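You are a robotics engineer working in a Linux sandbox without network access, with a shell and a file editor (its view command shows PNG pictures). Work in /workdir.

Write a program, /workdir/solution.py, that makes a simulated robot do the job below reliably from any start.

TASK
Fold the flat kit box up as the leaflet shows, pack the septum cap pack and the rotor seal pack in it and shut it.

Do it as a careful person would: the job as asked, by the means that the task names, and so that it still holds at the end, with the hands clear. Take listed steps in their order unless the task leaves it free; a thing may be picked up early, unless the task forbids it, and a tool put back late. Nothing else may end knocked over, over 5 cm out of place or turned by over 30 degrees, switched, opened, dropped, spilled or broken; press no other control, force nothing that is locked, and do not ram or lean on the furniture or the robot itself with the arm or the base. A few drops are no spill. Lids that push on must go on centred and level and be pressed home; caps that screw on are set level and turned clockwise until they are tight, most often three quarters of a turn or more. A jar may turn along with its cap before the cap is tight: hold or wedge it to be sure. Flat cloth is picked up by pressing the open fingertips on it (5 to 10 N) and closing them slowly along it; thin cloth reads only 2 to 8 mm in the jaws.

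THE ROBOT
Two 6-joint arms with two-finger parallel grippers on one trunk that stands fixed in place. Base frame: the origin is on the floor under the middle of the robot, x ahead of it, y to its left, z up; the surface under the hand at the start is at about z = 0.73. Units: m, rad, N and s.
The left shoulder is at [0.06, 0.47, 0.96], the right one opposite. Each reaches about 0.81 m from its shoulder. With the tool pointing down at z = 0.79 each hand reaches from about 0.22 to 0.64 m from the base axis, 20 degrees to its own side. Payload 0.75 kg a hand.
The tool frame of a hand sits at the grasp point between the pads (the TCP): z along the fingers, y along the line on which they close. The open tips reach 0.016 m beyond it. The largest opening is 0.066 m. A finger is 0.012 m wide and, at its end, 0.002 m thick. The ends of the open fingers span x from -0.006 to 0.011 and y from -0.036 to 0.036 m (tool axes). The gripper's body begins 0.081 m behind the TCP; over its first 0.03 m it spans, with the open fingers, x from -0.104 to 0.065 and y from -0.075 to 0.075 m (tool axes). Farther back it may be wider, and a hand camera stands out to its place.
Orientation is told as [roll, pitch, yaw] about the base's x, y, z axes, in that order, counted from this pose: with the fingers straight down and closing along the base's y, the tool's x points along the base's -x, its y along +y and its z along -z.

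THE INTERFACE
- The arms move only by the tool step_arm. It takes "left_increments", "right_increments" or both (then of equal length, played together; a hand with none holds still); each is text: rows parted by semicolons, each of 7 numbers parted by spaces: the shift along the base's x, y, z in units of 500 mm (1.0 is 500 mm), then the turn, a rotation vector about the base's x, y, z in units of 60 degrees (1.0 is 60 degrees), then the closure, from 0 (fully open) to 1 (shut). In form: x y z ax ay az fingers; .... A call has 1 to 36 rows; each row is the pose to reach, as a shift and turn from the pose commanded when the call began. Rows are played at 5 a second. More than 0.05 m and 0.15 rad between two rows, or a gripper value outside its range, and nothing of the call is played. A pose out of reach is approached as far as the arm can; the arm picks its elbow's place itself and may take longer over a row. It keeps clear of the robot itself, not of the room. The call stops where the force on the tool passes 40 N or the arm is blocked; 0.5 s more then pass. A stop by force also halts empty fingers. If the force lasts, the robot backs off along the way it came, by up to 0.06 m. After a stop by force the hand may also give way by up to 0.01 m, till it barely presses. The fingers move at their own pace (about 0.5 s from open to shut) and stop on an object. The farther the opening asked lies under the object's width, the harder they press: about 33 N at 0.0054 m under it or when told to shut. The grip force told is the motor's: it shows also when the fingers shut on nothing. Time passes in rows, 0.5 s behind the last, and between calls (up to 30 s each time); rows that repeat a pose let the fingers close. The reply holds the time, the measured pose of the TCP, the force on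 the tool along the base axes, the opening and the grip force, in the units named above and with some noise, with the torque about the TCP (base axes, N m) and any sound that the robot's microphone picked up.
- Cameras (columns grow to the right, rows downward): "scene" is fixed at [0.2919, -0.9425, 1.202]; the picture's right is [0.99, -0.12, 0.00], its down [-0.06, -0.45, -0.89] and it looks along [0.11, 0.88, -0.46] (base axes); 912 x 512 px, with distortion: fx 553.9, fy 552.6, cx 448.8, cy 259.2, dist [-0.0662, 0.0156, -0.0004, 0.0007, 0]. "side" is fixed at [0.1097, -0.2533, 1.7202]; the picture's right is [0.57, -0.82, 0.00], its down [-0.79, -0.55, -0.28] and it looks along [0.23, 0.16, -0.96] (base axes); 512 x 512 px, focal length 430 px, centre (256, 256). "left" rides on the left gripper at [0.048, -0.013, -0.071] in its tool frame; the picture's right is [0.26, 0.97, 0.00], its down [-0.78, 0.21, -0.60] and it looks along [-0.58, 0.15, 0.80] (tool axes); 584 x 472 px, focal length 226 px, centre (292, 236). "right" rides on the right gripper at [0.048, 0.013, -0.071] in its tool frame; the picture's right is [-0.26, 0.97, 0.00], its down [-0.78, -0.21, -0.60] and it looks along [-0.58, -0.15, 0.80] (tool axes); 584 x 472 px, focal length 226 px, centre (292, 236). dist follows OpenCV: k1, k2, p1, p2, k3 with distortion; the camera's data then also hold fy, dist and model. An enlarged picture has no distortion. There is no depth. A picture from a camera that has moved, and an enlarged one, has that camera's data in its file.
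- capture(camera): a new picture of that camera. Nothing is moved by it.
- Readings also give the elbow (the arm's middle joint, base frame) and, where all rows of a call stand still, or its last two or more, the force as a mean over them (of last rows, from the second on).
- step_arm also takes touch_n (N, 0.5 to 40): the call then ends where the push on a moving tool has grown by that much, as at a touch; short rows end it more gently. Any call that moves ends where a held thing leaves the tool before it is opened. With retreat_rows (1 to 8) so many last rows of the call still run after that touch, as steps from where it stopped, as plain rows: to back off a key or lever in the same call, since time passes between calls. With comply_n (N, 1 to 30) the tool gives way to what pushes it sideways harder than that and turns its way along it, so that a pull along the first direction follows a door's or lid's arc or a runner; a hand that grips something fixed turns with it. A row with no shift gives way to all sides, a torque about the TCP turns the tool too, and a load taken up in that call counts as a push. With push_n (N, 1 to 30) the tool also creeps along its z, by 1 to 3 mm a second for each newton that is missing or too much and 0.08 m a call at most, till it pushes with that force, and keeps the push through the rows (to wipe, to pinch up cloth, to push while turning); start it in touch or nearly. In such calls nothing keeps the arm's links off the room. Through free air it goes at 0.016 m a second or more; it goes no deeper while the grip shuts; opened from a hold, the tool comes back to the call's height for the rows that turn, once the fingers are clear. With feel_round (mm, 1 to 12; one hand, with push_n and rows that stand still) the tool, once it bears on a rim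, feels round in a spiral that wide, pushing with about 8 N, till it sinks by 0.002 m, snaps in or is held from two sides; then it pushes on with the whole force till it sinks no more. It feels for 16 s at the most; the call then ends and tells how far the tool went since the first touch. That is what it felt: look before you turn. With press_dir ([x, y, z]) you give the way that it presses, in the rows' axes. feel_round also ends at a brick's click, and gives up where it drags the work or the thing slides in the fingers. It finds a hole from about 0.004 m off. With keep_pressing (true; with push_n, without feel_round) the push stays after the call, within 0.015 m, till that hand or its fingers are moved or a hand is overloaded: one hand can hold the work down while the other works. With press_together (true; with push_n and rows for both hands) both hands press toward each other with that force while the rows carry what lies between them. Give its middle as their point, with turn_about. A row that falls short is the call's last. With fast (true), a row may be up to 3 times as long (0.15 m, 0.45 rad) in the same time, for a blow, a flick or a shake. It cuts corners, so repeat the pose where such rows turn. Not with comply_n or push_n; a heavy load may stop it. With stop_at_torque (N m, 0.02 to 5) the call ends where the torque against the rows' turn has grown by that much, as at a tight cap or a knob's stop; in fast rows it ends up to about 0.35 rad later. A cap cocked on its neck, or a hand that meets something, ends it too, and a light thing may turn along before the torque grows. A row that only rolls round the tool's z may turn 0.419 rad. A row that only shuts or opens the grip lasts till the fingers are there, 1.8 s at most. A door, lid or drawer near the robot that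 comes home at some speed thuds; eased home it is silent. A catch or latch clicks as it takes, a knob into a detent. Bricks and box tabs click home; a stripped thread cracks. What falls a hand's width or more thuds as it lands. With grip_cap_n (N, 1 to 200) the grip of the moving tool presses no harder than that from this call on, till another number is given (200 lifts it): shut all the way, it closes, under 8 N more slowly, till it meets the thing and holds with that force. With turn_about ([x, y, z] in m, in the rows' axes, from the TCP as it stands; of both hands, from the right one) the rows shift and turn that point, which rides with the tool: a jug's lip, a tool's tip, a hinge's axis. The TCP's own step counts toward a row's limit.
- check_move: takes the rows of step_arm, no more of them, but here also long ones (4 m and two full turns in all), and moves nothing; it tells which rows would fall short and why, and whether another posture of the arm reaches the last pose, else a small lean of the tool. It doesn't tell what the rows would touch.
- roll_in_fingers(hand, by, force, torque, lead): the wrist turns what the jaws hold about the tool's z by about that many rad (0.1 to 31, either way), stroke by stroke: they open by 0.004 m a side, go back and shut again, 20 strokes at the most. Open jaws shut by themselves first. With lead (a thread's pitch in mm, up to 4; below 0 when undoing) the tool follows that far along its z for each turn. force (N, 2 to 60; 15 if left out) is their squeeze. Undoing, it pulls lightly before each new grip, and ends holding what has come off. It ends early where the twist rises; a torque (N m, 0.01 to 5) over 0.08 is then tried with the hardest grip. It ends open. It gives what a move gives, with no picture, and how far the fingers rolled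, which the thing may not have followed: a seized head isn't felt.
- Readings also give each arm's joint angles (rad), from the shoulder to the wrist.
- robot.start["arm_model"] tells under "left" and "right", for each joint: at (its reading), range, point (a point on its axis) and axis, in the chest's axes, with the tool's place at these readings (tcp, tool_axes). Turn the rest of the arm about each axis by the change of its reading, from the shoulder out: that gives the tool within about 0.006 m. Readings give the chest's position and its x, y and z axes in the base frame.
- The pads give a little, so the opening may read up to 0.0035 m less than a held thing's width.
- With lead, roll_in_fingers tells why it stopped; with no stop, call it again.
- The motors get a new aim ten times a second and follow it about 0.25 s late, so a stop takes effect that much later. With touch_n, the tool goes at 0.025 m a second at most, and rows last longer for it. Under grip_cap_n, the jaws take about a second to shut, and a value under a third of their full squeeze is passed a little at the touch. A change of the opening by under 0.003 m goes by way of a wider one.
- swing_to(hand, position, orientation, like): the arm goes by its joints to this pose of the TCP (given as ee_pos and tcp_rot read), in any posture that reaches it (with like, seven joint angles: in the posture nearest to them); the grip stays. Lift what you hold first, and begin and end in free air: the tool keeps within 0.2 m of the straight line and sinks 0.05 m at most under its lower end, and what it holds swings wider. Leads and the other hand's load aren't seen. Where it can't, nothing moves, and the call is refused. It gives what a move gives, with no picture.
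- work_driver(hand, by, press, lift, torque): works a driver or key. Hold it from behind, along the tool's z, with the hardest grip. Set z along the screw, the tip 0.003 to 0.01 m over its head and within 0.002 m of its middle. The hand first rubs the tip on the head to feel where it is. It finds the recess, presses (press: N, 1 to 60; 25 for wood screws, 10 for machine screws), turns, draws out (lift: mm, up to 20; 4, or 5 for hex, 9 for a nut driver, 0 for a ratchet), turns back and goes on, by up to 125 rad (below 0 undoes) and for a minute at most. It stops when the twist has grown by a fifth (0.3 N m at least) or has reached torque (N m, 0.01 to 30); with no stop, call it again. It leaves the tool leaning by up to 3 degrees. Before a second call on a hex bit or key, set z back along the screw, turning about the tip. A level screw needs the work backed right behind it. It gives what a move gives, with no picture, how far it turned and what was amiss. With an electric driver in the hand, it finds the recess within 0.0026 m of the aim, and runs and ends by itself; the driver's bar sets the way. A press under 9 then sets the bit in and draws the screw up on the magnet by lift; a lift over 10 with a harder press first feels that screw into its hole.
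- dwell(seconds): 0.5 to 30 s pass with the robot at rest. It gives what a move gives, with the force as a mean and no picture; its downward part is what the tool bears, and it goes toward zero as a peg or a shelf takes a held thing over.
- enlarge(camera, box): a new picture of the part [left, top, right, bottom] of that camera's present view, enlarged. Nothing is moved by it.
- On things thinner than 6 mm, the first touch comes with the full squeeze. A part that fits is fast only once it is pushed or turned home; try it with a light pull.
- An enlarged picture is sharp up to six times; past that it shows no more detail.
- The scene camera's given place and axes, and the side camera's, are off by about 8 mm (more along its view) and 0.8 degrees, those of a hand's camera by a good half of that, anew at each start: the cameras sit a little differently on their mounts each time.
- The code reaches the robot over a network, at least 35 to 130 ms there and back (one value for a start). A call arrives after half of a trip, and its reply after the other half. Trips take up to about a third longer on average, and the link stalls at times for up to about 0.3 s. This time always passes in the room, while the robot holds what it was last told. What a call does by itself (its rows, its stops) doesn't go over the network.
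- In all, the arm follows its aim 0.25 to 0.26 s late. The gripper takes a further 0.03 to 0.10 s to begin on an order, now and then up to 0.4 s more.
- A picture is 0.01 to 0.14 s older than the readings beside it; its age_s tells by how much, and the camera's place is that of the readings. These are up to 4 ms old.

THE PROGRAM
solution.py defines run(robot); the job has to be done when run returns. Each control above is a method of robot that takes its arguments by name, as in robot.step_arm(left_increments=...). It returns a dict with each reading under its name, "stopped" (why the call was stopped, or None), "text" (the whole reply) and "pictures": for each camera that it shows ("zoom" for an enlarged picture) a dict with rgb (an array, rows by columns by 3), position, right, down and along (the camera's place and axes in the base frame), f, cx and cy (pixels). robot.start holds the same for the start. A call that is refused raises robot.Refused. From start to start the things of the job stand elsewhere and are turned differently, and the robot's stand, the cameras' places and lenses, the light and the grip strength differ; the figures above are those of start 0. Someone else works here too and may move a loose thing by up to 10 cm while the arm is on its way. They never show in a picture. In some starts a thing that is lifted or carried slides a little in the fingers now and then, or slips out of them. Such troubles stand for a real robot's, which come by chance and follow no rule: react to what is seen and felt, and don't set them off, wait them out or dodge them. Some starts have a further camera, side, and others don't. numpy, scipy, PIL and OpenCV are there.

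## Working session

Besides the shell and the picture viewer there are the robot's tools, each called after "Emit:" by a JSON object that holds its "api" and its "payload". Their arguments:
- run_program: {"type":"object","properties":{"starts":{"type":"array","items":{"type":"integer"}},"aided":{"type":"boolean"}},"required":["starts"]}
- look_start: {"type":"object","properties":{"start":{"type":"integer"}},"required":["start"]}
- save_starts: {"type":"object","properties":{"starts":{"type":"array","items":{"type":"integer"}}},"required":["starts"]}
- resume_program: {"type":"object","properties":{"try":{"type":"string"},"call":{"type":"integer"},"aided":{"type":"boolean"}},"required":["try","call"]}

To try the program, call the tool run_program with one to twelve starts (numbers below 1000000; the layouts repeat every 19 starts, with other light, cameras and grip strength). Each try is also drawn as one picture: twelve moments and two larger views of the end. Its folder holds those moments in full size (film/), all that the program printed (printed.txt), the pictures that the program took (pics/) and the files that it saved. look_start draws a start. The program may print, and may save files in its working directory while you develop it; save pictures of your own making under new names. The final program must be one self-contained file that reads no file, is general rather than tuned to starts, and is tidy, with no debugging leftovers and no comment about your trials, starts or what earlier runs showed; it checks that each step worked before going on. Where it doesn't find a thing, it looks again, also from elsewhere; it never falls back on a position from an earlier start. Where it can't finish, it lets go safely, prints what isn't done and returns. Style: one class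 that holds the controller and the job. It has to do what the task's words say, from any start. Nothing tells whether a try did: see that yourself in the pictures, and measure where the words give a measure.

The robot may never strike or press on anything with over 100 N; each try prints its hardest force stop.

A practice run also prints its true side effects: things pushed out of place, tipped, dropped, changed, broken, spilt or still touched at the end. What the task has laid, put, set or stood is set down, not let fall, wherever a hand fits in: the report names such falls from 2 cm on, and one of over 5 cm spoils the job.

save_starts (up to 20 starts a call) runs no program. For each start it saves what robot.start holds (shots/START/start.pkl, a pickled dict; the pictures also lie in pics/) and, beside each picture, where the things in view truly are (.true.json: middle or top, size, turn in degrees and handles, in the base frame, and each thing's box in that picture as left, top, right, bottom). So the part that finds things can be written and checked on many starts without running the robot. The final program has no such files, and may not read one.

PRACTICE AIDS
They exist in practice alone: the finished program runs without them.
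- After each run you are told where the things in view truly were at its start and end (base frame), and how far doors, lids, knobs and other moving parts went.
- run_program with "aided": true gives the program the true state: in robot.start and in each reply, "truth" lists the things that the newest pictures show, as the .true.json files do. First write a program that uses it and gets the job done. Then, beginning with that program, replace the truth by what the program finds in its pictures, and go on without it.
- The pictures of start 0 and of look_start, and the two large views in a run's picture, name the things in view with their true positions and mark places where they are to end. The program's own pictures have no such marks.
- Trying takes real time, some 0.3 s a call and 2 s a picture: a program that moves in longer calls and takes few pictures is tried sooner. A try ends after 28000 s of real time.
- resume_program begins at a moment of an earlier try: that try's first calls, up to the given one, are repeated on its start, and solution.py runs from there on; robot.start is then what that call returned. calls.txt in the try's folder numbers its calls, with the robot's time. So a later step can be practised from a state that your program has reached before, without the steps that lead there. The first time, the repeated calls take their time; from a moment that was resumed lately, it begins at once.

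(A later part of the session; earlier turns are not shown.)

```bash
cd /workdir; cat src/steps.py
```

```text
    # ------------------------------------------------------------------ moving things about

    def bring_box(self, goal, slack=10):
        """Moves the box to where the hands reach what comes next, unless it is there."""
        goal, walled = np.array(goal, float), self.fold["far side"] > 58
        shift, turn = np.hypot(*(goal - self.box)[:2]), abs(goal[2] - self.box[2])
        if max(shift, 3 * turn) > (slack if walled else 18):
            self.box = self.lead_box(goal) if walled else self.slide_box(goal)
            self.look(sideways=False)
        for name in self.loose:
            if not self.out_of_the_way(name, self.packs[name], -8):
                self.put_aside(name)

    def lead_box(self, goal):
        """Takes the box by its far side wall and moves it to the goal, or half of the way."""
        def at(frame, z, gap=0, out=0):
            return self.pad(hand, 81.5 + out, 15 * SIDE[hand], z, gap=gap, lean=lean, frame=frame)

        hands = ["left"] if self.lid_slope() > 12 else ["right", "left"]
        for end, hand, lean in product((goal, (goal + self.box) / 2), hands, (15, 22, 29, 36, 5)):
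            if all(self.reaches(hand, at(frame, z)) for frame in (self.box, end) for z in (26, 90)):
                break
        else:
            raise RuntimeError("out of reach")
        out = 40 * cos(self.fold["far side"])
        self.stand_aside(OTHER[hand])
        self.travel(hand, at(self.box, 26, 44, out))
        self.move(hand, at(self.box, 26, 44, out), dict(at(self.box, 26), rows=3))
        if self.width(hand) > 0.3 and self.move(hand, at(self.box, 29),
                                                dict(at(end, 29), speed=70), dict(rows=1)):
            self.insist(hand, 1.5)
            self.move(hand, dict(p=self.aim[hand]["p"] - 3 * UP))
        self.move(hand, dict(gap=30, rows=2), dict(p=self.aim[hand]["p"] + 60 * UP))
        return end

    def slide_box(self, goal):
        """Draws the flat blank to the goal with both hands pressed on it."""
        starts = {}
        for hand, y, leans in (("left", 140, (25, 32, 40, 46)), ("right", -170, (25, 15, 32, 5))):
            options = (
                [self.pad(hand, x, y * part, z, gap=20, lean=lean, frame=frame)
                 for frame in (self.box, goal) for z in (CARD, 90)]
                for part in (1, 0.7, 0.4) for x in (0, 30, -30, 55, -55) for lean in leans)
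            starts[hand] = self.reachable(hand, options)[0]
        for hand, way in starts.items():
            self.travel(hand, dict(way, p=way["p"] + 3 * UP))
            ahead = (carried(way, self.box, goal)["p"] - way["p"]) @ (way["p"] - SHOULDER[hand]) > 0
            self.move(hand, dict(way, speed=30), dict(force=-(7 if ahead else 10) * UP))
        frames = between([self.box * [1, 1, 6], goal * [1, 1, 6]], 12)[1:]
        self.drag({hand: [carried(self.aim[hand], self.box, frame / [1, 1, 6]) for frame in frames]
                   for hand in HANDS})
        return goal

    def drag(self, paths):
        """Plays ways under pressure, pulls on until friction gives way, and lifts off."""
        self.play({hand: ways + [dict(rows=2)] for hand, ways in paths.items()})
        ends = {hand: self.aim[hand]["p"] for hand in paths}
        for _ in range(6):
            short = {hand: (ends[hand] - self.tip(hand)[0]) * [1, 1, 0] for hand in paths}
            pulls = {hand: [dict(p=self.aim[hand]["p"] + d * (1 + 4 / np.linalg.norm(d)), speed=60)]
                     for hand, d in short.items() if np.linalg.norm(d) > 5 and self.load(hand) < 24}
            if not pulls:
                break
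            self.play(pulls)
        eased = {hand: self.aim[hand]["p"] + self.miss(hand) * [1, 1, 0] for hand in paths}
        self.play({hand: [dict(p=p, rows=2), dict(force=np.zeros(6)), dict(p=p + 70 * UP)]
                   for hand, p in eased.items()})

    def in_box(self, name):
        return bool(self.folded) and (np.abs(within(self.box, self.packs[name])) < [82, 70]).all()

    def room_for(self, way, name):
        """Whether the open fingers keep clear of the other pack and of the box's walls."""
        x, side, z = lattice((-7, 7), (0, 1), range(0, 48, 6)).T
        other = both_packs(name)[1]
        for sign in (1, -1):
            y = sign * (way["gap"] / 2 + side * (4 + 0.38 * z))
            finger = way["p"] + np.c_[x, y, -z] @ way["R"].T
            on_other = np.abs(within(self.packs[other], finger)) < PACKS[other][:2] / 2
            beyond = (np.abs(within(self.box, finger)) - [81.5, 68.5]).max(1)[finger[:, 2] < 49]
            if (on_other.all(1) & (finger[:, 2] < 27)).any() or (
                    self.folded and (beyond < 3).any() and (beyond > -3).any()):
                return False
        return True

    def grasps(self, name):
        """Grips on a pack that the left hand reaches and has room for."""
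        for options in product((-6, 4), (OPEN, PACKS[name][1] + 10), (0, 20, -20), (15, 22, 5),
                               (0, 180)):
            way = grip(self.packs[name], *options)
            if self.room_for(way, name) and all(self.reaches("left", raised(way, z))
                                                for z in (0, 70)):
                yield options

    def lay_flat(self, name):
        """Tips a pack over that stands on its side, with the fingertips pressed on its top."""
        pose, inside = self.packs[name], self.in_box(name)
        top = PACKS[name][1] + CARD * inside
        room = placed(self.box, [min(PACK_PLACE[name], 0), 0, 0])
        sign = np.sign(within(pose, room)[1]) * (1 if inside else -1)
        at = self.leaning("left", partial(self.pad, "left", 0, azimuth=90, frame=pose),
                          product((0, 34 * sign), (top, 90)), (10, 20, 30, 0))
        self.travel("left", at(4 * sign, top + 3))
        self.move("left", at(4 * sign, top, speed=30), at(4 * sign, top, push=7),
                  at(34 * sign, top - 6, speed=30), at(34 * sign, 90))

    def ease_off_wall(self, name):
        """Frees a pack that lies too close to a wall to be taken. One fingertip presses on its
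        top and draws it away as the jaws open; the other one keeps the wall from following."""
        def at(distance, z, clear, **more):
            return self.pad("left", wall - distance, 0, z, 0, distance - clear, -1, 15, frame=frame,
                            **more)

        pose, walls = self.packs[name], []
        for azimuth, wall, wanted in ((0, 80, 28), (180, 80, 28), (90, 63.5, 18)):
            ahead = [*self.box[:2], self.box[2] + azimuth]
            room = wall - within(ahead, footprint(name, pose))[:, 0].max()
            walls.append((wanted - room, wall - within(ahead, pose)[0], [*pose[:2], ahead[2]]))
        lack, wall, frame = max(walls)
        start, top = np.clip(wall - 12, 12, 40), CARD + PACKS[name][2]
        if lack > 4 and lies_flat(pose):
            end = min(start + lack, OPEN)
            at = self.leaning("left", at, product((start, end), (top, 90), [7]), (10, 20, 30, 0))
            self.travel("left", at(start, top + 3, 7))
            self.move("left", at(start, top, 7, speed=30), at(start, top, 7, push=6),
                      *[at(distance, top, 4, push=6) for distance in np.linspace(start, end, 4)],
                      dict(rows=3), at(end, top + 4, 4, rows=2), at(end, 90, 4))

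    def draw_nearer(self, name):
        """Draws a pack that can't be taken with the fingertips pressed on its top: toward the
        left shoulder if it is too far off, else toward the free middle of the table."""
        spot, top = self.packs[name][:2], PACKS[name][2]
        toward = SHOULDER["left"][:2] - spot
        distance, radial = np.linalg.norm(toward), np.degrees(np.arctan2(-toward[1], -toward[0]))
        if distance < 500:
            toward = [440, 170] - spot
        shift = about_z(np.arctan2(toward[1], toward[0]))[:, 0] * max(distance - 545, 40)
        start, *_, end = self.reachable("left", (
            [dict(p=np.r_[spot, top + 6 * abs(sin(lean)) + z] + part * shift, gap=20,
                  R=yawed(radial + turn) @ about_y(-np.radians(lean)) @ TOOL_DOWN)
             for part, z in ((0, 0), (0, 50), (1, 0))]
            for turn in (0, 45, -45, 90, -90) for lean in (15, 25, 33, 40, 47, 0, -12)))
        self.travel("left", raised(start, 3), 70)
        self.move("left", dict(start, speed=30), dict(force=-7 * UP))
        self.drag({"left": [dict(end, speed=60)]})

    def carry(self, name, frames, floor, clearance):
        """Picks a pack up and sets it down at the first of the frames that the hand reaches."""
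        pose, (length, width, _) = self.packs[name], PACKS[name]
        if abs(pose[5]) > 50:
            return self.lay_flat(name)
        clearance += length / 2 * abs(sin(pose[4]))
        for frame, options in product(frames, self.grasps(name)):
            take, put = grip(pose, *options), grip(lying(name, frame, floor), *options)
            if all(self.reaches("left", raised(put, z)) for z in (0, clearance)):
                break
        else:
            return self.ease_off_wall(name) if self.in_box(name) else self.draw_nearer(name)
        self.travel("left", raised(take, 40 + 20 * self.in_box(name)), 70)
        if name not in self.upset and not self.still_there(name):
            return
        self.upset.add(name)
        self.move("left", dict(raised(take, 10), speed=70), dict(take, speed=30))
        if 4 < self.miss("left")[2] < 12:
            self.insist("left", 4)
        if self.miss("left")[2] < 7:
            self.move("left", dict(gap=0, rows=3), grip_cap_n=15)
        if abs(self.width("left") - width) < 6:
            if self.set_down(put, max(clearance - floor, take["p"][2] + 10 - put["p"][2])):
                self.packs[name] = lying(name, frame)
                self.upset.remove(name)
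            elif self.width("left") > width - 6:
                self.set_down(take, clearance)
        p = self.aim["left"]["p"]
        self.move("left", dict(gap=max(width + 9, self.width("left")), rows=3),
                  dict(p=np.r_[p[:2], max(p[2] + 30, 80)], speed=100), grip_cap_n=200)

    def set_down(self, way, lift):
        """Takes the pack in the left hand over to the way and down; False if it fell short."""
        over = dict(raised(way, lift), gap=0)
        try:
            if not self.move("left", *self.route("left", over, over["p"][2])):
                return False
            self.trim("left")
            self.move("left", dict(rows=1), dict(p=way["p"] + 8 * UP, speed=60),
                      dict(p=way["p"] - UP, speed=25), dict(rows=1))
        except RuntimeError:
            return False
        return self.tip("left")[0][2] < way["p"][2] + 7

    def out_of_the_way(self, name, frame, margin=0):
        """Whether a pack there is clear of all the places to which the box will be brought."""
        fingers = placed(frame, [(0, 50 + margin, 0), (0, -50 - margin, 0)])
        return (all(y > np.interp(x, (375, 385, 430, 440, 500, 510), (200, 162, 162, 130, 130, 70))
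                    for x, y, _ in footprint(name, frame, margin))
                and all(x > 485 or y > 125 for x, y, _ in fingers))

    def put_aside(self, name):
        """Parks a pack beyond the box, or first the other one if that takes up all the room."""
        for name, other in permutations(both_packs(name)):
            spots = [spot for spot in PARKING if self.out_of_the_way(name, spot, 4)
                     and np.hypot(*spot[:2] - self.packs[other][:2]) > 98]
            if not self.folded:                     # the blank may still lie there
                spots = [spot for spot in spots
                         if panel_at(within(self.box, footprint(name, spot, 6))).max() < 0]
            if spots:
                spots.sort(key=lambda spot: np.hypot(*(spot - SHOULDER["left"])[:2]))
                self.locate(name)
                self.carry(name, spots, 0, 32)
                return self.locate(name)

    # ------------------------------------------------------------------ folding

    def across(self, hand, panel, u, z, gap, roll, **options):
        """A pad pose u beyond the panel's hinge, with the jaws closing across that hinge."""
        _, hinge, outward, _ = PANELS[panel]
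        azimuth = np.degrees(np.arctan2(outward[1], outward[0]))
        return self.pad(hand, *(np.array(hinge) + np.array(outward) * u), z, azimuth, gap,
                        roll=roll, **options)

    def crease(self, hand, panel, attempt):
        """Gives a flat panel its first bend. The inner finger presses on the card behind the
        hinge, the outer one squeezes the panel's edge, and the hand rolls over the inner one."""
        width, press = WIDTH[panel], 15 if panel == "inner wall" else 17
        gap = min(OPEN, width + 22)
        inner = width + 4 - gap
        at = self.leaning(hand, partial(self.across, hand, panel, finger=-1),
                          [(inner, CARD, gap, -4), (inner, CARD, gap - 12, 38)], range(0, 35, 5))
        skim = self.skim.get(panel, -3.2)           # the outer finger just touches the table
        self.travel(hand, at(inner, CARD + 1, gap, skim))
        self.move(hand, at(inner, CARD, gap, skim, speed=30),
                  at(inner, CARD, gap, skim, push=press))
        self.move(hand, at(inner, CARD, gap - 4, skim, order=0, push=press), dict(rows=3),
                  grip_cap_n=11.5)
        behind = self.width(hand) - width
        if behind > -2:
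            out = at(1, 0, 0, 0)["p"] - at(0, 0, 0, 0)["p"]
            inner = (self.tip(hand)[0] - at(0, 0, 0, 0)["p"]) @ out - self.width(hand) / 2 - 1
            ways, top = [], 40 if panel == "inner wall" else 46
            for angle in (2, 5, 9, 13, 18, 23, 28, 34, 40, top, top):
                u, z = free_edge(width, angle) + [behind, -CARD]
                roll = np.degrees(np.arctan2(z, u))
                ways.append(at(inner, CARD + 1.5 * sin(roll), np.hypot(u, z), roll, order=0,
                               push=press))
            self.move(hand, *ways)
        self.skim[panel] = skim + (0.6 if behind < 3 else -0.4 if behind > 11 else 0)
        p = self.aim[hand]["p"]
        self.move(hand, dict(p=p + 3 * UP, gap=self.width(hand), force=np.zeros(6), rows=3),
                  dict(p=p + 8 * UP, gap=OPEN), dict(p=p + 30 * UP), grip_cap_n=200)

    def turn_over(self, hand, panel, start, top, roll=-5, leans=(14, 8, 20, 26, 0), last=0):
        """The outer finger carries a creased panel's edge up, then pushes its face over."""
        width = WIDTH[panel]
        self.turns[panel] += 1
        radius = width - 11
        u, z = free_edge(width, start)
        bite = min(z, 14)                           # how far the fingertip is below the edge
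        angles = np.linspace(90, top, 2 + int(top - 90) // 9)
        arc = [(*free_edge(radius, a), np.interp(a, (80, 135), (OPEN, 32))) for a in angles]
        at = self.leaning(hand, partial(self.across, hand, panel, roll=roll, finger=1),
< truncated lines 262-321 >
...ed

    def flatten_ear(self, hand, sx, sy, ear):
        """One finger sweeps the ear round against the side wall, which the other one backs."""
        def at(angle, z=31, lean=0):
            x, y = 80 - 40 * sin(angle), 78.2 + 40 * cos(angle)
            gap = np.interp(angle, (115, 135, 170), (97, 86, 83)) - x
            return self.pad(hand, sx * x, sy * y, z, 0, gap, -sx, -4, lean)

        angles = [ear - 25, *[a for a in range(60, 151, 10) if a > ear - 20], 158, 165, 171]
        at = self.leaning(hand, at, [(angle,) for angle in angles], (0, 8, 16))
        self.travel(hand, at(angles[0]), 62)
        self.move(hand, *map(at, angles), dict(rows=4))
        self.move(hand, *map(at, (150, 130, 110, 90, 75)), at(75, 65))

    def fold_front(self, attempt):
        self.focus = 110
        self.bring_box((340, -28, 0))
        front, top, inner = (self.fold[name] for name in FRONT)
        heading = front + top + inner
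        self.hold("right", 0, -48, gap=0)
        if heading < 5:
            self.crease("left", "inner wall", attempt)
        elif heading < 22:
            self.turn_over("left", "inner wall", heading, 92, leans=(0, 10, 20))
        elif front < 33 and heading < 125:
            self.raise_front(front, top, heading)
        else:
            self.lock_front(front, top, heading)

    def on_inner_wall(self, front, top, heading, radius, out=CARD / 2):
        """y and z of a point on the inner wall, out from its middle toward its outer face."""
        legs = ((48.2, front), (6.5, front + top), (radius, heading), (out, heading - 90))
        return [71.6, CARD / 2] + sum(np.array([cos(a), sin(a)]) * size for size, a in legs)

    def raise_front(self, front, top, heading):
        """Pinches the inner wall and draws the front wall up by it."""
        def at(front, heading, gap=0, out=0):
            y, z = self.on_inner_wall(front, 5, heading, 26, 0)
            return self.pad("left", -50, y + out, z, -90, gap, roll=90 - heading)

        start, raised = (front, max(heading, 60)), (92, 104)
        self.travel("left", at(*start, 50, 12), 110)
        self.move("left", at(*start, 50, 12), at(*start, 44, 4), dict(at(*start), rows=3))
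        if self.width("left") > 0.3:
            self.move("left", *[at(*key) for key in between([start, raised], 6)], dict(rows=4))
            self.move("left", *[at(*key) for key in between([raised, (58, 86)], 8)])
        self.move("left", dict(gap=40, rows=2), dict(p=self.aim["left"]["p"] + 40 * UP))

    def flat(self, x, y, z, roll=66, **more):
        """The way that lays the back of the left hand's shut fingers over the front wall."""
        return self.pad("left", x, y, z, -90, roll=roll, **more)

    def lock_front(self, front, top, heading):
        """The back of a left finger stands the front wall up. The right hand comes down astride
        it and shuts the inner wall over the ears, and the left one presses the tabs home."""
        def astride(heading, radius, roll, room, **more):
            y, z = self.on_inner_wall(90, 40, heading, radius)
            gap = (73.1 + room - y) * cos(roll) - max(49.7 - z, 0) * sin(roll)
            return self.pad("right", -50, y - 2, z, -90, gap, 1, roll, **more)

        def press(push, squeeze):
            self.play({"left": [ridge(56, 50, push=push, pull=0.2 * push), dict(rows=2)],
                       "right": [astride(265, 37, -12, 0, order=0)]}, grip_cap_n=squeeze)

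        ridge = partial(self.flat, 48)
        keys = [(*self.on_inner_wall(front, top, heading, 18, 28), 25)]
        for angle, way in np.linspace((front, heading), (84, max(heading, 165)), 7):
            keys.append((*self.on_inner_wall(angle, top, way, 18, 3),
                         np.interp(angle, (35, 80), (25, 60))))
        self.clicks = 0
        self.travel("left", ridge(*keys[0]), 110)
        self.move("left", *[ridge(*key) for key in between(keys + [(54, 53, 62)], 6)], dict(rows=1))
        if self.miss("left")[2] < 2:                # the standing wall would hold the finger up
            return self.move("left", dict(p=self.aim["left"]["p"] + 50 * UP))
        self.travel("right", astride(140, 30, 0, 14), 105)
        keys = between([(140, 30, 0, 14), (200, 28, 0, 7), (245, 36, -12, 2)], 8)
        self.move("right", *[astride(*key) for key in keys])
        self.move("right", astride(265, 37, -12, 0, order=0, rows=3), dict(rows=2), grip_cap_n=30)
        for push, squeeze in 2 * ((2, 30), (6, 30), (10, 30), (14, 30), (14, 3), (19, 3), (23, 3)):
            if self.clicks < 2:
                press(push, squeeze)
        if self.clicks:
            press(23, 3)
        self.play({"left": [ridge(56, 56, 62, rows=2), ridge(85, 64, 62, speed=60)],
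                   "right": [astride(230, 35, -12, 10, rows=2)]}, grip_cap_n=200)
        self.move("right", dict(p=self.aim["right"]["p"] + 45 * UP))

    def fold_on_lid(self, panel, attempt):
        """Lays a wing right over onto the lid, so that it springs back to upright. The flap is
        bent less: its spring is needed to keep the lid shut."""
        self.focus = -200
        self.bring_box((388 if panel == "near wing" else 362, 42, 0))
        if self.fold[panel] < 5:
            self.stand_aside("left")
            return self.crease("right", panel, attempt)
        self.hold("left", -25 * PANELS[panel][2][0], -141, (34, 37, 40))
        if panel == "flap":
            top = 120 + 4 * self.turns[panel]
            self.turn_over("right", panel, self.fold[panel], top, roll=-18, leans=(0, 10))
        else:
            self.turn_over("right", panel, self.fold[panel], 172)

    def lid_slope(self):
        return self.fold["back wall"] + self.fold["lid"]

    def on_lid(self, back, lid, distance):
        """y and z of the point on the lid's outer face at this distance from its hinge."""
        legs = ((47.8, back), (distance, back + lid), (CARD / 2, back + lid - 90))
        return [-71.7, CARD / 2] + sum(np.array([-cos(a), sin(a)]) * size for size, a in legs)

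    def behind_lid(self, back, lid, distance, clear=0):
        """The way that lays the right fingertips on the lid's outer face, or clear of it."""
        way = self.pad("right", 0, 0, 0, gap=30, lean=np.interp(back + lid, (60, 120), (52, 42)))
        normal = yawed(self.box[2]) @ [0, -sin(back + lid), -cos(back + lid)]
        p = placed(self.box, [-30, *self.on_lid(back, lid, distance)])
        return dict(way, p=p + normal * (clear + 6 * abs(normal @ way["R"][:, 0])), speed=70)

    def brace(self):
        """Presses the left fingertips on the front wall so that the box can't tip forward."""
        self.hold("left", 34, 65, (42,), z=51, force=14, gap=30)

    def tip_lid_up(self, attempt):
        """Creases the lid's hinge by swinging the lid up on its near wing."""
        def at(angle, gap):
            y, z = self.on_lid(0, angle, 92) + 24 * np.array([sin(angle), cos(angle)])
            return self.pad("right", -76, y, z, gap=gap, lean=35 - angle)

        start, top = max(self.fold["lid"], 0), 68 + 2 * attempt
        self.travel("right", at(start, 36))
        self.move("right", at(start, 36), dict(gap=0, rows=3))
        self.move("right", *[at(angle, 0) for angle in np.linspace(start, top, 14)], dict(rows=1))
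        self.move("right", *[at(angle, 0) for angle in np.linspace(top, 30, 7)],
                  dict(gap=36, rows=2), dict(p=at(30, 0)["p"] + 60 * UP))

    def sweep_lid(self, ending):
        """Comes in behind the lid and pushes close to its hinge, so that the back wall stands
        before the wings come down on the ears."""
        back, lid = self.fold["back wall"], self.fold["lid"]
        lift, start = max(0, 68 - back - lid), np.interp(back + lid, (42, 66), (100, 18))
        lifted, bent = (back + 0.15 * lift, lid + 0.85 * lift), max(lid + 10, 40)
        keys = between([(back, lid, start), (*lifted, start), (*lifted, 16),
                        (max(back + 8, 35), bent, 20), (93, bent, 38)] + ending, 6)
        near = self.behind_lid(*keys[0], clear=16)
        far = dict(near, p=near["p"] - 45 * yawed(self.box[2])[:, 1])
        self.travel("right", far, self.on_lid(back, lid, 133)[1] + 40)
        self.move("right", near, *[self.behind_lid(*key) for key in keys], dict(rows=1))

    def raise_back(self, attempt):
        self.focus = -200
        self.bring_box((384, 42, 0), 25)
        self.brace()
        if self.lid_slope() < 17:
            return self.tip_lid_up(attempt)
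        self.sweep_lid([])
        self.move("right", *[self.behind_lid(*key, 38) for key in between([(90, 40), (42, 30)], 7)])
        self.move("right", dict(p=self.aim["right"]["p"] - 90 * yawed(self.box[2])[:, 1]))

    def pack(self, name, attempt):
        self.focus = 0
        self.loose = [other for other in self.loose if other != name]
        x, y, _ = placed(self.box, [PACK_PLACE[name], 0, 0])
        self.locate(name)
        self.carry(name, [np.array([x, y, self.box[2] + yaw]) for yaw in (-90, 90)], CARD, 62)
        self.locate(name)

    def tuck_flap(self, deeper):
        """The right hand lowers the lid while the left one bends the flap in past the wall."""
        def at(lid, flap, radius, clear=0):
            heading = 90 + lid + flap
            y, z = (self.on_lid(90, lid, 133) + radius * np.array([-cos(heading), sin(heading)])
                    + (CARD / 2 + clear) * np.array([-sin(heading), -cos(heading)]))
            way = self.pad("left", 20, y + 4, z - 4, gap=30, lean=45, speed=60)
            return dict(way, force=yawed(self.box[2]) @ [0, -np.interp(flap, (70, 110), (0, 2)), 0])

        flap = self.fold["flap"]
        self.sweep_lid([(90, 50, 90), (88, 54, 90)])
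        self.holding.pop("left")
        self.move("left", dict(force=np.zeros(6)), dict(p=self.aim["left"]["p"] + 10 * UP, rows=2),
                  at(80, 50, 40, 12), at(66, flap - 5, 48, 30))
        self.move("right", dict(self.behind_lid(89, 66, 90), speed=30))
        keys = between([(flap, 24, 15), (flap, 24, 0), (118, 23, -deeper)], 8)
        self.move("left", *[at(66, *key) for key in keys], dict(rows=1))
        self.insist("left")
        keys = between([(66, 118, 23, -deeper), (74, 116, 22, -deeper), (79, 104, 12, 0)], 3)
        self.play({"left": [at(*key) for key in keys],
                   "right": [self.behind_lid(89, key[0] + 2, 90) for key in keys] + [dict(rows=1)]})
        if self.miss("right")[2] > 7:
            raise RuntimeError("the flap has caught on the front wall")
        self.move("left", at(79, 70, 8, 12), at(70, 60, 40, 30))

    def shut(self, attempt):
        """Tucks the flap in and presses the lid home."""
        self.focus = 0
        if self.lid_slope() > 155:
            self.travel("right", self.behind_lid(89, self.lid_slope() - 89, 90, clear=6), 110)
        else:
            self.bring_box((384, 42, 0), 25)
            self.brace()
            self.tuck_flap(min(2 * attempt, 5))
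        down, push = self.behind_lid(90, 91, 90), min(6 + 2 * attempt, 12)
        self.move("right", dict(down, speed=25), dict(force=-push * UP, rows=3), dict(rows=2))
        self.pressed_home = self.miss("right")[2] < 5
        self.move("right", dict(force=np.zeros(6), rows=2), dict(raised(down, 15), speed=30))

    # ------------------------------------------------------------------ the job

    def packed(self, name):
        """Whether a pack lies flat in the box, clear of where the wings and the flap go in, the
        first one leaving room for the second. One that fell in is to be set down anew if it can."""
        x, y = within(self.box, footprint(name, self.packs[name])).T
        return (lies_flat(self.packs[name]) and y.min() > -72 and y.max() < 58
                and x.min() > (-7 if PACK_PLACE[name] > 0 else -72) and x.max() < 72
                and (name not in self.upset or self.tries > 4))

    def steps(self):
        """What has to be done, in order: its name, the part that it folds, its check and one try
        at it."""
        fold = self.fold
        for side in ("far side", "near side"):
            yield (f"fold the {side} up", side, lambda: self.turns[side] > 1 and fold[side] > 85,
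                   partial(self.fold_side, side))
        for ear in ("far back ear", "near back ear", "far front ear", "near front ear"):
            yield f"fold the {ear} in", ear, lambda: fold[ear] > 79, partial(self.fold_ear, ear)
        yield ("roll the front wall over and lock it", "inner wall",
               lambda: fold["front wall"] > 80 and fold["wall top"] + fold["inner wall"] > 160,
               self.fold_front)
        for panel, least in (("far wing", 80), ("flap", 52), ("near wing", 80)):
            yield (f"fold the {panel} up", panel, lambda: fold[panel] > least,
                   partial(self.fold_on_lid, panel))
        yield "raise the back wall", "lid", lambda: fold["back wall"] > 24, self.raise_back
        for name in PACKS:
            yield f"pack the {name}", None, partial(self.packed, name), partial(self.pack, name)
        yield "shut the lid", "lid", lambda: self.lid_slope() > 174 and self.pressed_home, self.shut

    def attempt(self, action, *arguments):
        """Does the action; if that goes wrong, says why and takes the hands back."""
        try:
            action(*arguments)
            return True
        except (RuntimeError, ValueError, self.robot.Refused) as trouble:
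            print(f"Interrupted: {trouble}")
            self.withdraw()
            return False

    def prepare(self):
        """Finds the blank and the packs, and clears the table for the work."""
        if not any(self.attempt(self.survey, n) and self.calibrated for n in range(4)):
            return False
        if not all(any(self.attempt(self.locate, name) for _ in range(2)) for name in PACKS):
            return False
        self.loose = list(PACKS)
        for _ in range(6):
            for name in PACKS:
                if not self.out_of_the_way(name, self.packs[name]):
                    self.attempt(self.put_aside, name)
        return self.attempt(self.look)

    def achieve(self, part, done, action):
        """Tries the action and looks, until the step is seen to be done."""
        self.part = part
        for self.tries in range(10):
            if done():
                break
            self.attempt(action, self.tries)
            if not (self.attempt(self.look) or self.attempt(self.look)):
                return False
        self.folded += [part] * (part is not None)
        return done()

    def do(self):
        steps = self.steps()
        undone = [] if self.prepare() else ["find the flat box and both packs"]
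        for name, *step in steps:
            if undone or not self.achieve(*step):
                undone.append(name)
        self.withdraw()
        print("Not done: " + "; ".join(undone) if undone else "The box is folded, packed and shut.")


def run(robot):
    KitBoxJob(robot).do()
```

```bash
cd /workdir; cat src/arms.py; cat src/packs.py
```

```text
class KitBoxJob:
    """Arm control, vision and the steps of the job. A move that can't go on raises
    RuntimeError; the step that it belongs to then looks again and tries anew."""

    def __init__(self, robot):
        self.robot, self.reading = robot, robot.start
        self.errors = {camera: 0 * size for camera, size in ERRORS.items()}
        self.calibrated = False
        self.bias = {hand: np.zeros(6) for hand in HANDS}
        self.drift = {hand: np.zeros(6) for hand in HANDS}    # the way each joint last went
        self.aim, self.sent = {}, {}
        for hand in HANDS:
            self.settle(hand, self.width(hand))
        self.holding = {}                                     # hand -> spot that it presses on
        self.clicks = 0
        self.box = np.zeros(3)                                # x, y, yaw
        self.fold = {name: 0.0 for name in PANELS}            # hinge angles
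        self.fit = 0.0                                        # how well they fitted the pictures
        self.packs = {}                                       # name -> pose
        self.upset = set()                                    # packs that may have fallen
        self.loose = []                                       # packs that are parked on the table
        self.part, self.folded = None, []                     # the part in work, and those done
        self.tries = 0                                        # at the present step
        self.pressed_home = False                             # the lid, as far as the hand felt
        self.turns = Counter()                                # panel -> times turned over
        self.skim = {}                                        # panel -> roll for the next crease
        self.focus = 0.0                                      # box y of the present work

    # ------------------------------------------------------------------ arm control

    def joints(self, hand):
        return np.delete(np.array(self.reading[f"{hand}_joint angles"], float), 2)

    def tip(self, hand):
        return forward(hand, self.joints(hand), self.errors[hand])

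    def tcp(self, hand):
        """The TCP's pose as the robot reads it."""
        R = Rotation.from_euler("xyz", self.reading[f"{hand}_tcp_rot"]).as_matrix() @ TOOL_DOWN
        return np.array(self.reading[f"{hand}_ee_pos"]) * 1000 - TABLE, R

    def width(self, hand):
        return self.reading[f"{hand}_gripper_width"] * 1000

    def load(self, hand):
        return np.linalg.norm(self.reading[f"{hand}_contact_force"])

    def miss(self, hand):
        return self.tip(hand)[0] - self.aim[hand]["p"]

    def settle(self, hand, gap):
        """Takes the hand's measured pose as its aim, as the robot does after a stop."""
        p, R = self.tip(hand)
        self.aim[hand] = dict(p=p, R=R, gap=gap, force=np.zeros(6))
        self.sent[hand] = self.tcp(hand)

    def solve(self, hand, way):
        q = inverse(hand, way["p"], way["R"], self.errors[hand])
        if q is None:
            raise RuntimeError("out of reach")
        return q

    def reaches(self, hand, way):
        q = inverse(hand, way["p"], way["R"], self.errors[hand])
        hull = way["p"] + HAND_HULL @ way["R"].T
        return (q is not None and (q > LOWEST).all() and (q < HIGHEST).all()
                and hull[:, 2].min() > 8
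                and not ((hull[:, 0] < PLATFORM_X) & (hull[:, 2] < PLATFORM_Z)).any())

    def rows(self, hand, ways):
        """Commands that take the soft joints through the ways despite sag, friction and load."""
        rows, aim = [], self.aim[hand]
        before = self.solve(hand, aim)
        for way in ways:
            goal = {key: way.get(key, aim[key]) for key in aim}
            if abs(goal["gap"] - aim["gap"]) < GAP_STEP - 0.01:
                goal["gap"] = aim["gap"]
            goal["force"] = np.r_[goal["force"], np.zeros(6)][:6]
            shift, turn = goal["p"] - aim["p"], rotation_vector(goal["R"] @ aim["R"].T)
            load = goal["force"] - aim["force"]
            count = int(np.ceil(max(way.get("rows", 1), np.linalg.norm(turn) / 0.125,
                                    np.linalg.norm(shift) / (0.2 * way.get("speed", 160)),
                                    np.linalg.norm(load[:3]) / 6.01)))
            for part in np.arange(1, count + 1) / count:
                q = self.solve(hand, dict(p=aim["p"] + shift * part,
                                          R=rotation(turn * part) @ aim["R"]))
                self.drift[hand] = np.clip(self.drift[hand] + (q - before) / 0.002, -1, 1)
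                before = q
                band = DEAD_BAND + [0, 0.012 * (np.sin(q[1] + ELBOW_OFFSET) - 0.55), 0, 0, 0, 0]
                order = q + band * self.drift[hand] + self.bias[hand] - sag(q)
                force = aim["force"] + load * part
                if force.any():
                    order += jacobian(hand, q).T @ force / STIFFNESS
                p, R = forward(hand, order)
                rows.append((p - R @ TIP, R, goal["gap"]))
            aim = goal
        self.aim[hand] = aim
        return rows

    def play(self, paths, **options):
        """Plays the ways of one or both hands. False if something slipped from the jaws."""
        plans = {hand: self.rows(hand, ways) for hand, ways in paths.items()}
        steps, last = [], {hand: self.sent[hand] for hand in plans}
        for i in range(max(map(len, plans.values()))):
            row = {hand: plan[min(i, len(plan) - 1)] for hand, plan in plans.items()}
            change = {hand: (p - last[hand][0], rotation_vector(R @ last[hand][1].T))
                      for hand, (p, R, _) in row.items()}
            count = 1 + int(max(max(np.linalg.norm(shift) / 48, np.linalg.norm(turn) / 0.146)
                                for shift, turn in change.values()))
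            for part in np.arange(1, count + 1) / count:
                steps.append({hand: (last[hand][0] + shift * part,
                                     rotation(turn * part) @ last[hand][1], row[hand][2])
                              for hand, (shift, turn) in change.items()})
            last = row
        for first in range(0, len(steps), 36):
            call, texts = steps[first:first + 36], {}
            for hand in plans:
                p0, R0 = self.sent[hand]
                texts[f"{hand}_increments"] = as_text(
                    [*(p - p0) / 500, *rotation_vector(R @ R0.T) / np.radians(60),
                     np.clip(1 - gap / OPEN, 0, 1)] for p, R, gap in (step[hand] for step in call))
                self.sent[hand] = call[-1][hand][:2]
            self.reading = self.robot.step_arm(**texts, **options)
            stopped = self.reading["stopped"]
            self.clicks += self.reading["text"].count("click")
            if stopped or "out of reach" in self.reading["text"]:
                for hand in HANDS if stopped else plans:
                    self.settle(hand, self.width(hand))
                    self.holding.pop(hand, None)
                if "held thing" in (stopped or ""):
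                    return False
                raise RuntimeError(stopped or "out of reach")
        return True

    def move(self, hand, *ways, **options):
        return self.play({hand: ways}, **options)

    def trim(self, hand):
        """Adds what the joints now fall short of their aim to all further commands."""
        self.bias[hand] = self.bias[hand] + self.solve(hand, self.aim[hand]) - self.joints(hand)

    def insist(self, hand, tolerance=2.5):
        """Pushes on where the card holds the hand back from its aim."""
        for _ in range(2):
            if np.linalg.norm(self.miss(hand)) > tolerance:
                self.trim(hand)
                self.move(hand, dict(rows=1))

    def lifted(self, hand, p, R, height):
        """The pose at no less than the height, drawn in as far as the arm needs for that."""
        p = np.r_[p[:2], max(p[2], height)]
        for _ in range(30):
            q = inverse(hand, p, R, self.errors[hand])
            if q is not None and q[2] > LOWEST[2] - 0.05:
                break
            p = p + 0.006 * (SHOULDER[hand] - p) * [1, 1, 0]
        return dict(p=p, R=R)

    def route(self, hand, way, height):
        """Ways that lift the hand to a free height, take it across and down to the way."""
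        self.holding.pop(hand, None)
        start, goal = (self.lifted(hand, at["p"], at["R"], height) for at in (self.aim[hand], way))
        ways = [dict(force=np.zeros(6))] if self.aim[hand]["force"].any() else []
        if start["p"][2] > self.aim[hand]["p"][2] + 1:
            ways.append(start)
        a, b = self.solve(hand, start), self.solve(hand, goal)
        for q in np.linspace(a, b, int(np.abs(b - a).max() / 0.1) + 3)[1:]:
            ways.append(dict(self.lifted(hand, *forward(hand, q, self.errors[hand]), height),
                             gap=way["gap"]))
        return ways + [dict(p=way["p"], R=way["R"], speed=120)]

    def travel(self, hand, way, height=90):
        """Goes through free air to just above the way and takes out the joints' lag."""
        self.move(hand, *self.route(hand, dict(way, p=way["p"] + 6 * UP), height))
        self.trim(hand)

    def pad(self, hand, x, y, z, azimuth=0, gap=0, finger=0, roll=0, lean=0, order=None,
            push=0, pull=0, frame=None, **more):
        """The way that puts a fingertip at x, y of the box, with its lowest corner at z.

        The jaws close along the azimuth; finger is 1 for the one toward it, -1 for the other
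        and 0 for their middle. roll raises finger 1, lean tips the hand toward its shoulder.
        The fingertip presses down with push and along the azimuth with pull. order is the
        opening asked for where it is less than the gap that a held thing leaves.
        """
        frame = self.box if frame is None else frame
        out = yawed(frame[2] + azimuth)[:, 0]
        ahead = np.cross(UP, out)
        ahead *= np.sign(ahead @ (placed(frame, [0, 0, 0]) - SHOULDER[hand]))
        across = out * cos(roll) + UP * sin(roll)
        along = (out * sin(roll) - UP * cos(roll)) * cos(lean) + ahead * sin(lean)
        R = np.column_stack([np.cross(across, along), across, along])
        if R[:, 0] @ ahead > 0:
            R = R * [-1, -1, 1]
        arm, force = finger * gap / 2 * across, pull * out - push * UP
        return dict(p=placed(frame, [x, y, z + 6 * abs(R[2, 0])]) - arm, R=R,
                    gap=gap if order is None else order,
                    force=np.r_[force, np.cross(arm, force)], **more)

    def reachable(self, hand, options):
        """The first of the lists of ways that the hand reaches throughout."""
        for ways in options:
            if all(self.reaches(hand, way) for way in ways):
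                return ways
        raise RuntimeError("out of reach")

    def leaning(self, hand, place, keys, leans):
        """place with the first of the leans at which the hand reaches all the keys."""
        for lean in leans:
            if all(self.reaches(hand, place(*key, lean=lean)) for key in keys):
                return partial(place, lean=lean)
        raise RuntimeError("out of reach")

    def hover(self, hand, y):
        """The way above the box's middle line from which the hand's camera overlooks y."""
        frame = [*placed(self.box, [0, y, 0])[:2], 0]
        return self.reachable(hand, (
            [self.pad(hand, x, SIDE[hand] * back, 115, gap=OPEN, lean=lean, frame=frame)]
            for back in (95, 140, 50, 185, 0) for x in (0, -50, 50, 100)
            for lean in (10, 20, 30, 40)))[0]

    def stand_aside(self, hand):
        self.move(hand, *self.route(hand, self.hover(hand, 130 if hand == "left" else -200), 90))

    def hold(self, hand, x, y, leans=(38, 30, 45), z=CARD, force=18, gap=OPEN):
        """Presses both fingertips on a spot of the box, unless they are there already."""
        if self.holding.get(hand) == (x, y):
            return
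        at = self.leaning(hand, partial(self.pad, hand, gap=gap), [(x, y, z), (x, y, 90)], leans)
        self.travel(hand, at(x, y, z + 3))
        self.move(hand, at(x, y, z, speed=30), at(x, y, z, push=force))
        self.holding[hand] = (x, y)

    def swing(self, hand, spot):
        """Has the robot take the hand, pointing down, to a spot in free air."""
        way = dict(p=spot, R=TOOL_DOWN, gap=self.aim[hand]["gap"], force=np.zeros(6))
        p, R = forward(hand, self.solve(hand, way))
        self.reading = self.robot.swing_to(
            hand=hand, position=list((p - R @ TIP + TABLE) / 1000),
            orientation=list(Rotation.from_matrix(R @ TOOL_DOWN).as_euler("xyz")))
        self.sent[hand], self.aim[hand] = (p - R @ TIP, R), way

    def withdraw(self):
        """Opens the jaws, draws both hands back and up and puts them at rest."""
        self.holding.clear()
        for hand in sorted(HANDS, key=self.load, reverse=True):
            gap = min(OPEN, self.width(hand) + 15)
            for shift in (np.zeros(3), -50 * self.tcp(hand)[1][:, 2], 90 * UP):
                rows = [[*shift * part / 500, 0, 0, 0, 1 - gap / OPEN] for part in (0.5, 1, 1)]
                self.reading = self.robot.step_arm(grip_cap_n=200,
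                                                   **{f"{hand}_increments": as_text(rows)})
        for hand in HANDS:
            self.bias[hand] = np.zeros(6)
            self.settle(hand, self.width(hand))
            with suppress(self.robot.Refused):      # the hand then waits where it is
                self.swing(hand, REST[hand])


# ---------------------------------------------------------------------- the packs in pictures

def colours(view):
    """For each pack the pixels that have its colour, even if glare has paled it."""
    light, warm, yellow = cv2.split(view["tone"])
    dark, raw = rise(light, -0.2, -0.7), view["tone"] + view["cast"]
    blue = (warm < 0.08) & (yellow < -0.24) & (warm + yellow < -0.22 - 0.3 * dark)
    blue &= raw[..., 0] + raw[..., 1] < np.log(240)         # burnt-out white has no hue
    red = raw @ np.float32([0, 1, -1.1]) > 0.14 + 0.35 * dark
    return {"septum cap pack": blue, "rotor seal pack": red}


def pack_spots(view, name):
    """Places on the table, within the arms' reach, where the view shows a pack's colour."""
    mask = cv2.morphologyEx(np.uint8(view["colours"][name]), cv2.MORPH_OPEN, np.ones((2, 2)))
    mask = cv2.morphologyEx(mask, cv2.MORPH_CLOSE, np.ones((9, 9)))
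    _, _, stats, middles = cv2.connectedComponentsWithStats(mask)
    spots = on_level(view, middles[1:], 14)
    sizes = stats[1:, cv2.CC_STAT_AREA] * np.sum((spots - view["place"]) ** 2, 1) / view["f"] ** 2
    return list(spots[(sizes > 250) & (np.abs(spots[:, :2] - [470, 80]) < [300, 400]).all(1), :2])


def framed(mask):
    """The mask with the hull of each of its pieces filled in."""
    filled = np.zeros_like(mask)
    for rim in cv2.findContours(np.uint8(mask > 0.5), cv2.RETR_EXTERNAL, cv2.CHAIN_APPROX_NONE)[0]:
        cv2.fillConvexPoly(filled, cv2.convexHull(rim), 1)
    return filled


def close_up(view, name, spot):
    """A small view straight at the spot, with a map of how far each pixel speaks for the pack:
    its colour does, and so does its label: what that colour frames, or a small bright patch that
    is neither table nor card."""
    ahead = np.r_[spot, 12] - view["place"]
    distance = np.linalg.norm(ahead)
    right = np.cross(view["axes"][:, 1], ahead)
    axes = np.column_stack([right, np.cross(ahead, right), ahead])
    close = dict(view, f=0.7 * distance, centre=(80, 80), axes=axes / np.linalg.norm(axes, axis=0))
    rays = np.c_[lattice(*[np.arange(-79.5, 80)] * 2)[:, ::-1], np.full(160 ** 2, close["f"])]
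    uv = project(view, view["place"] + rays @ close["axes"].T).reshape(160, 160, 2)
    table, card, known = cv2.split(pixel(view["kinds"], uv))
    own, other = (pixel(np.float32(view["colours"][pack]), uv) for pack in both_packs(name))
    rest = (known - table - card) * (1 - own) * (pixel(view["tone"], uv)[..., 0] > -0.1)
    _, patches, stats, _ = cv2.connectedComponentsWithStats(np.uint8(rest > 0.5), connectivity=4)
    label = rest * (stats[patches, cv2.CC_STAT_AREA] < 3000)
    outside = np.where(framed(other), -1, 0.8 * label - table - 0.5 * card)
    inside = 0.8 * known - 1.8 * np.maximum(table, other)
    return dict(close, gain=own + (1 - own) * np.where(framed(own), inside, outside))


def fit_pack(closes, sizes, start, free):
    """The pose near the start at which a block of these sizes best covers the pack in the
    close-ups; the sum of what speaks for it; and how clearly the best of them shows it. The
    block keeps the start's height and tilt unless it is free."""
    def outline(close, pose, margin=0):
        corners = (BLOCK * (sizes + margin)) @ pack_axes(pose).T + pose[[0, 1, 3]]
        points = np.int32(16 * np.clip(project(close, corners) - 0.5, -999, 999))
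        mask = np.zeros(close["gain"].shape, np.uint8)
        return cv2.fillConvexPoly(mask, cv2.convexHull(points), 1, shift=4).view(bool)

    def rate(pose):
        return sum(close["gain"][outline(close, pose)].sum() for close in closes)

    def clearness(close):
        inside, around = outline(close, pose), outline(close, pose, 20) & ~outline(close, pose, 6)
        return (close["gain"][inside].sum() / (inside.sum() + 1)
                - np.maximum(close["gain"][around], 0).sum() / (around.sum() + 1))

    units = np.diag([1, 1, 1.3, 1, 1.5, 2])
    groups = [[0, 1, 2]] + [[0, 1, 3], [2, 4, 5], [3, 4, 5]] * free
    pose = max(start + lattice(*[range(-24, 25, 12)] * 2, range(-70, 70, 14)) @ units[:3], key=rate)
    for step, group in product((8, 6, 4, 3, 2, 1.5, 1, 0.7), groups):
        pose = max(pose + lattice(*[(0, -step, step)] * 3) @ units[group], key=rate)
    return pose, rate(pose), max(map(clearness, closes))


def find_pack(views, name, expected=None, upset=False):
    """How clearly the views show a pack, and its pose. It is taken to lie flat on the table
    unless it may be upset: on its side, leaning, or on top of something."""
    views = [dict(view, colours=colours(view)) for view in views]
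    spots = [spot for view in views for spot in pack_spots(view, name)]
    _, width, height = sizes = PACKS[name]
    postures = [(height / 2, 0, 0)] + [(38, 0, 0), (62, 0, 0), (width / 2, 0, 90)] * upset
    best, tried = (0, None), []
    for spot in spots + ([] if expected is None or not views else [expected[:2]]):
        if all(np.linalg.norm(spot - other) > 30 for other in tried):
            tried.append(spot)
            closes = [close_up(view, name, spot) for view in views]
            pose, _, clearness = max((fit_pack(closes, sizes, np.r_[spot, 0, posture], upset)
                                      for posture in postures), key=lambda fit: fit[1])
            pose[5] = (pose[5] + 90) % 180 - 90
            if clearness > best[0]:
                best = clearness, lying(name, pose) if lies_flat(pose) else pose
    return best
```

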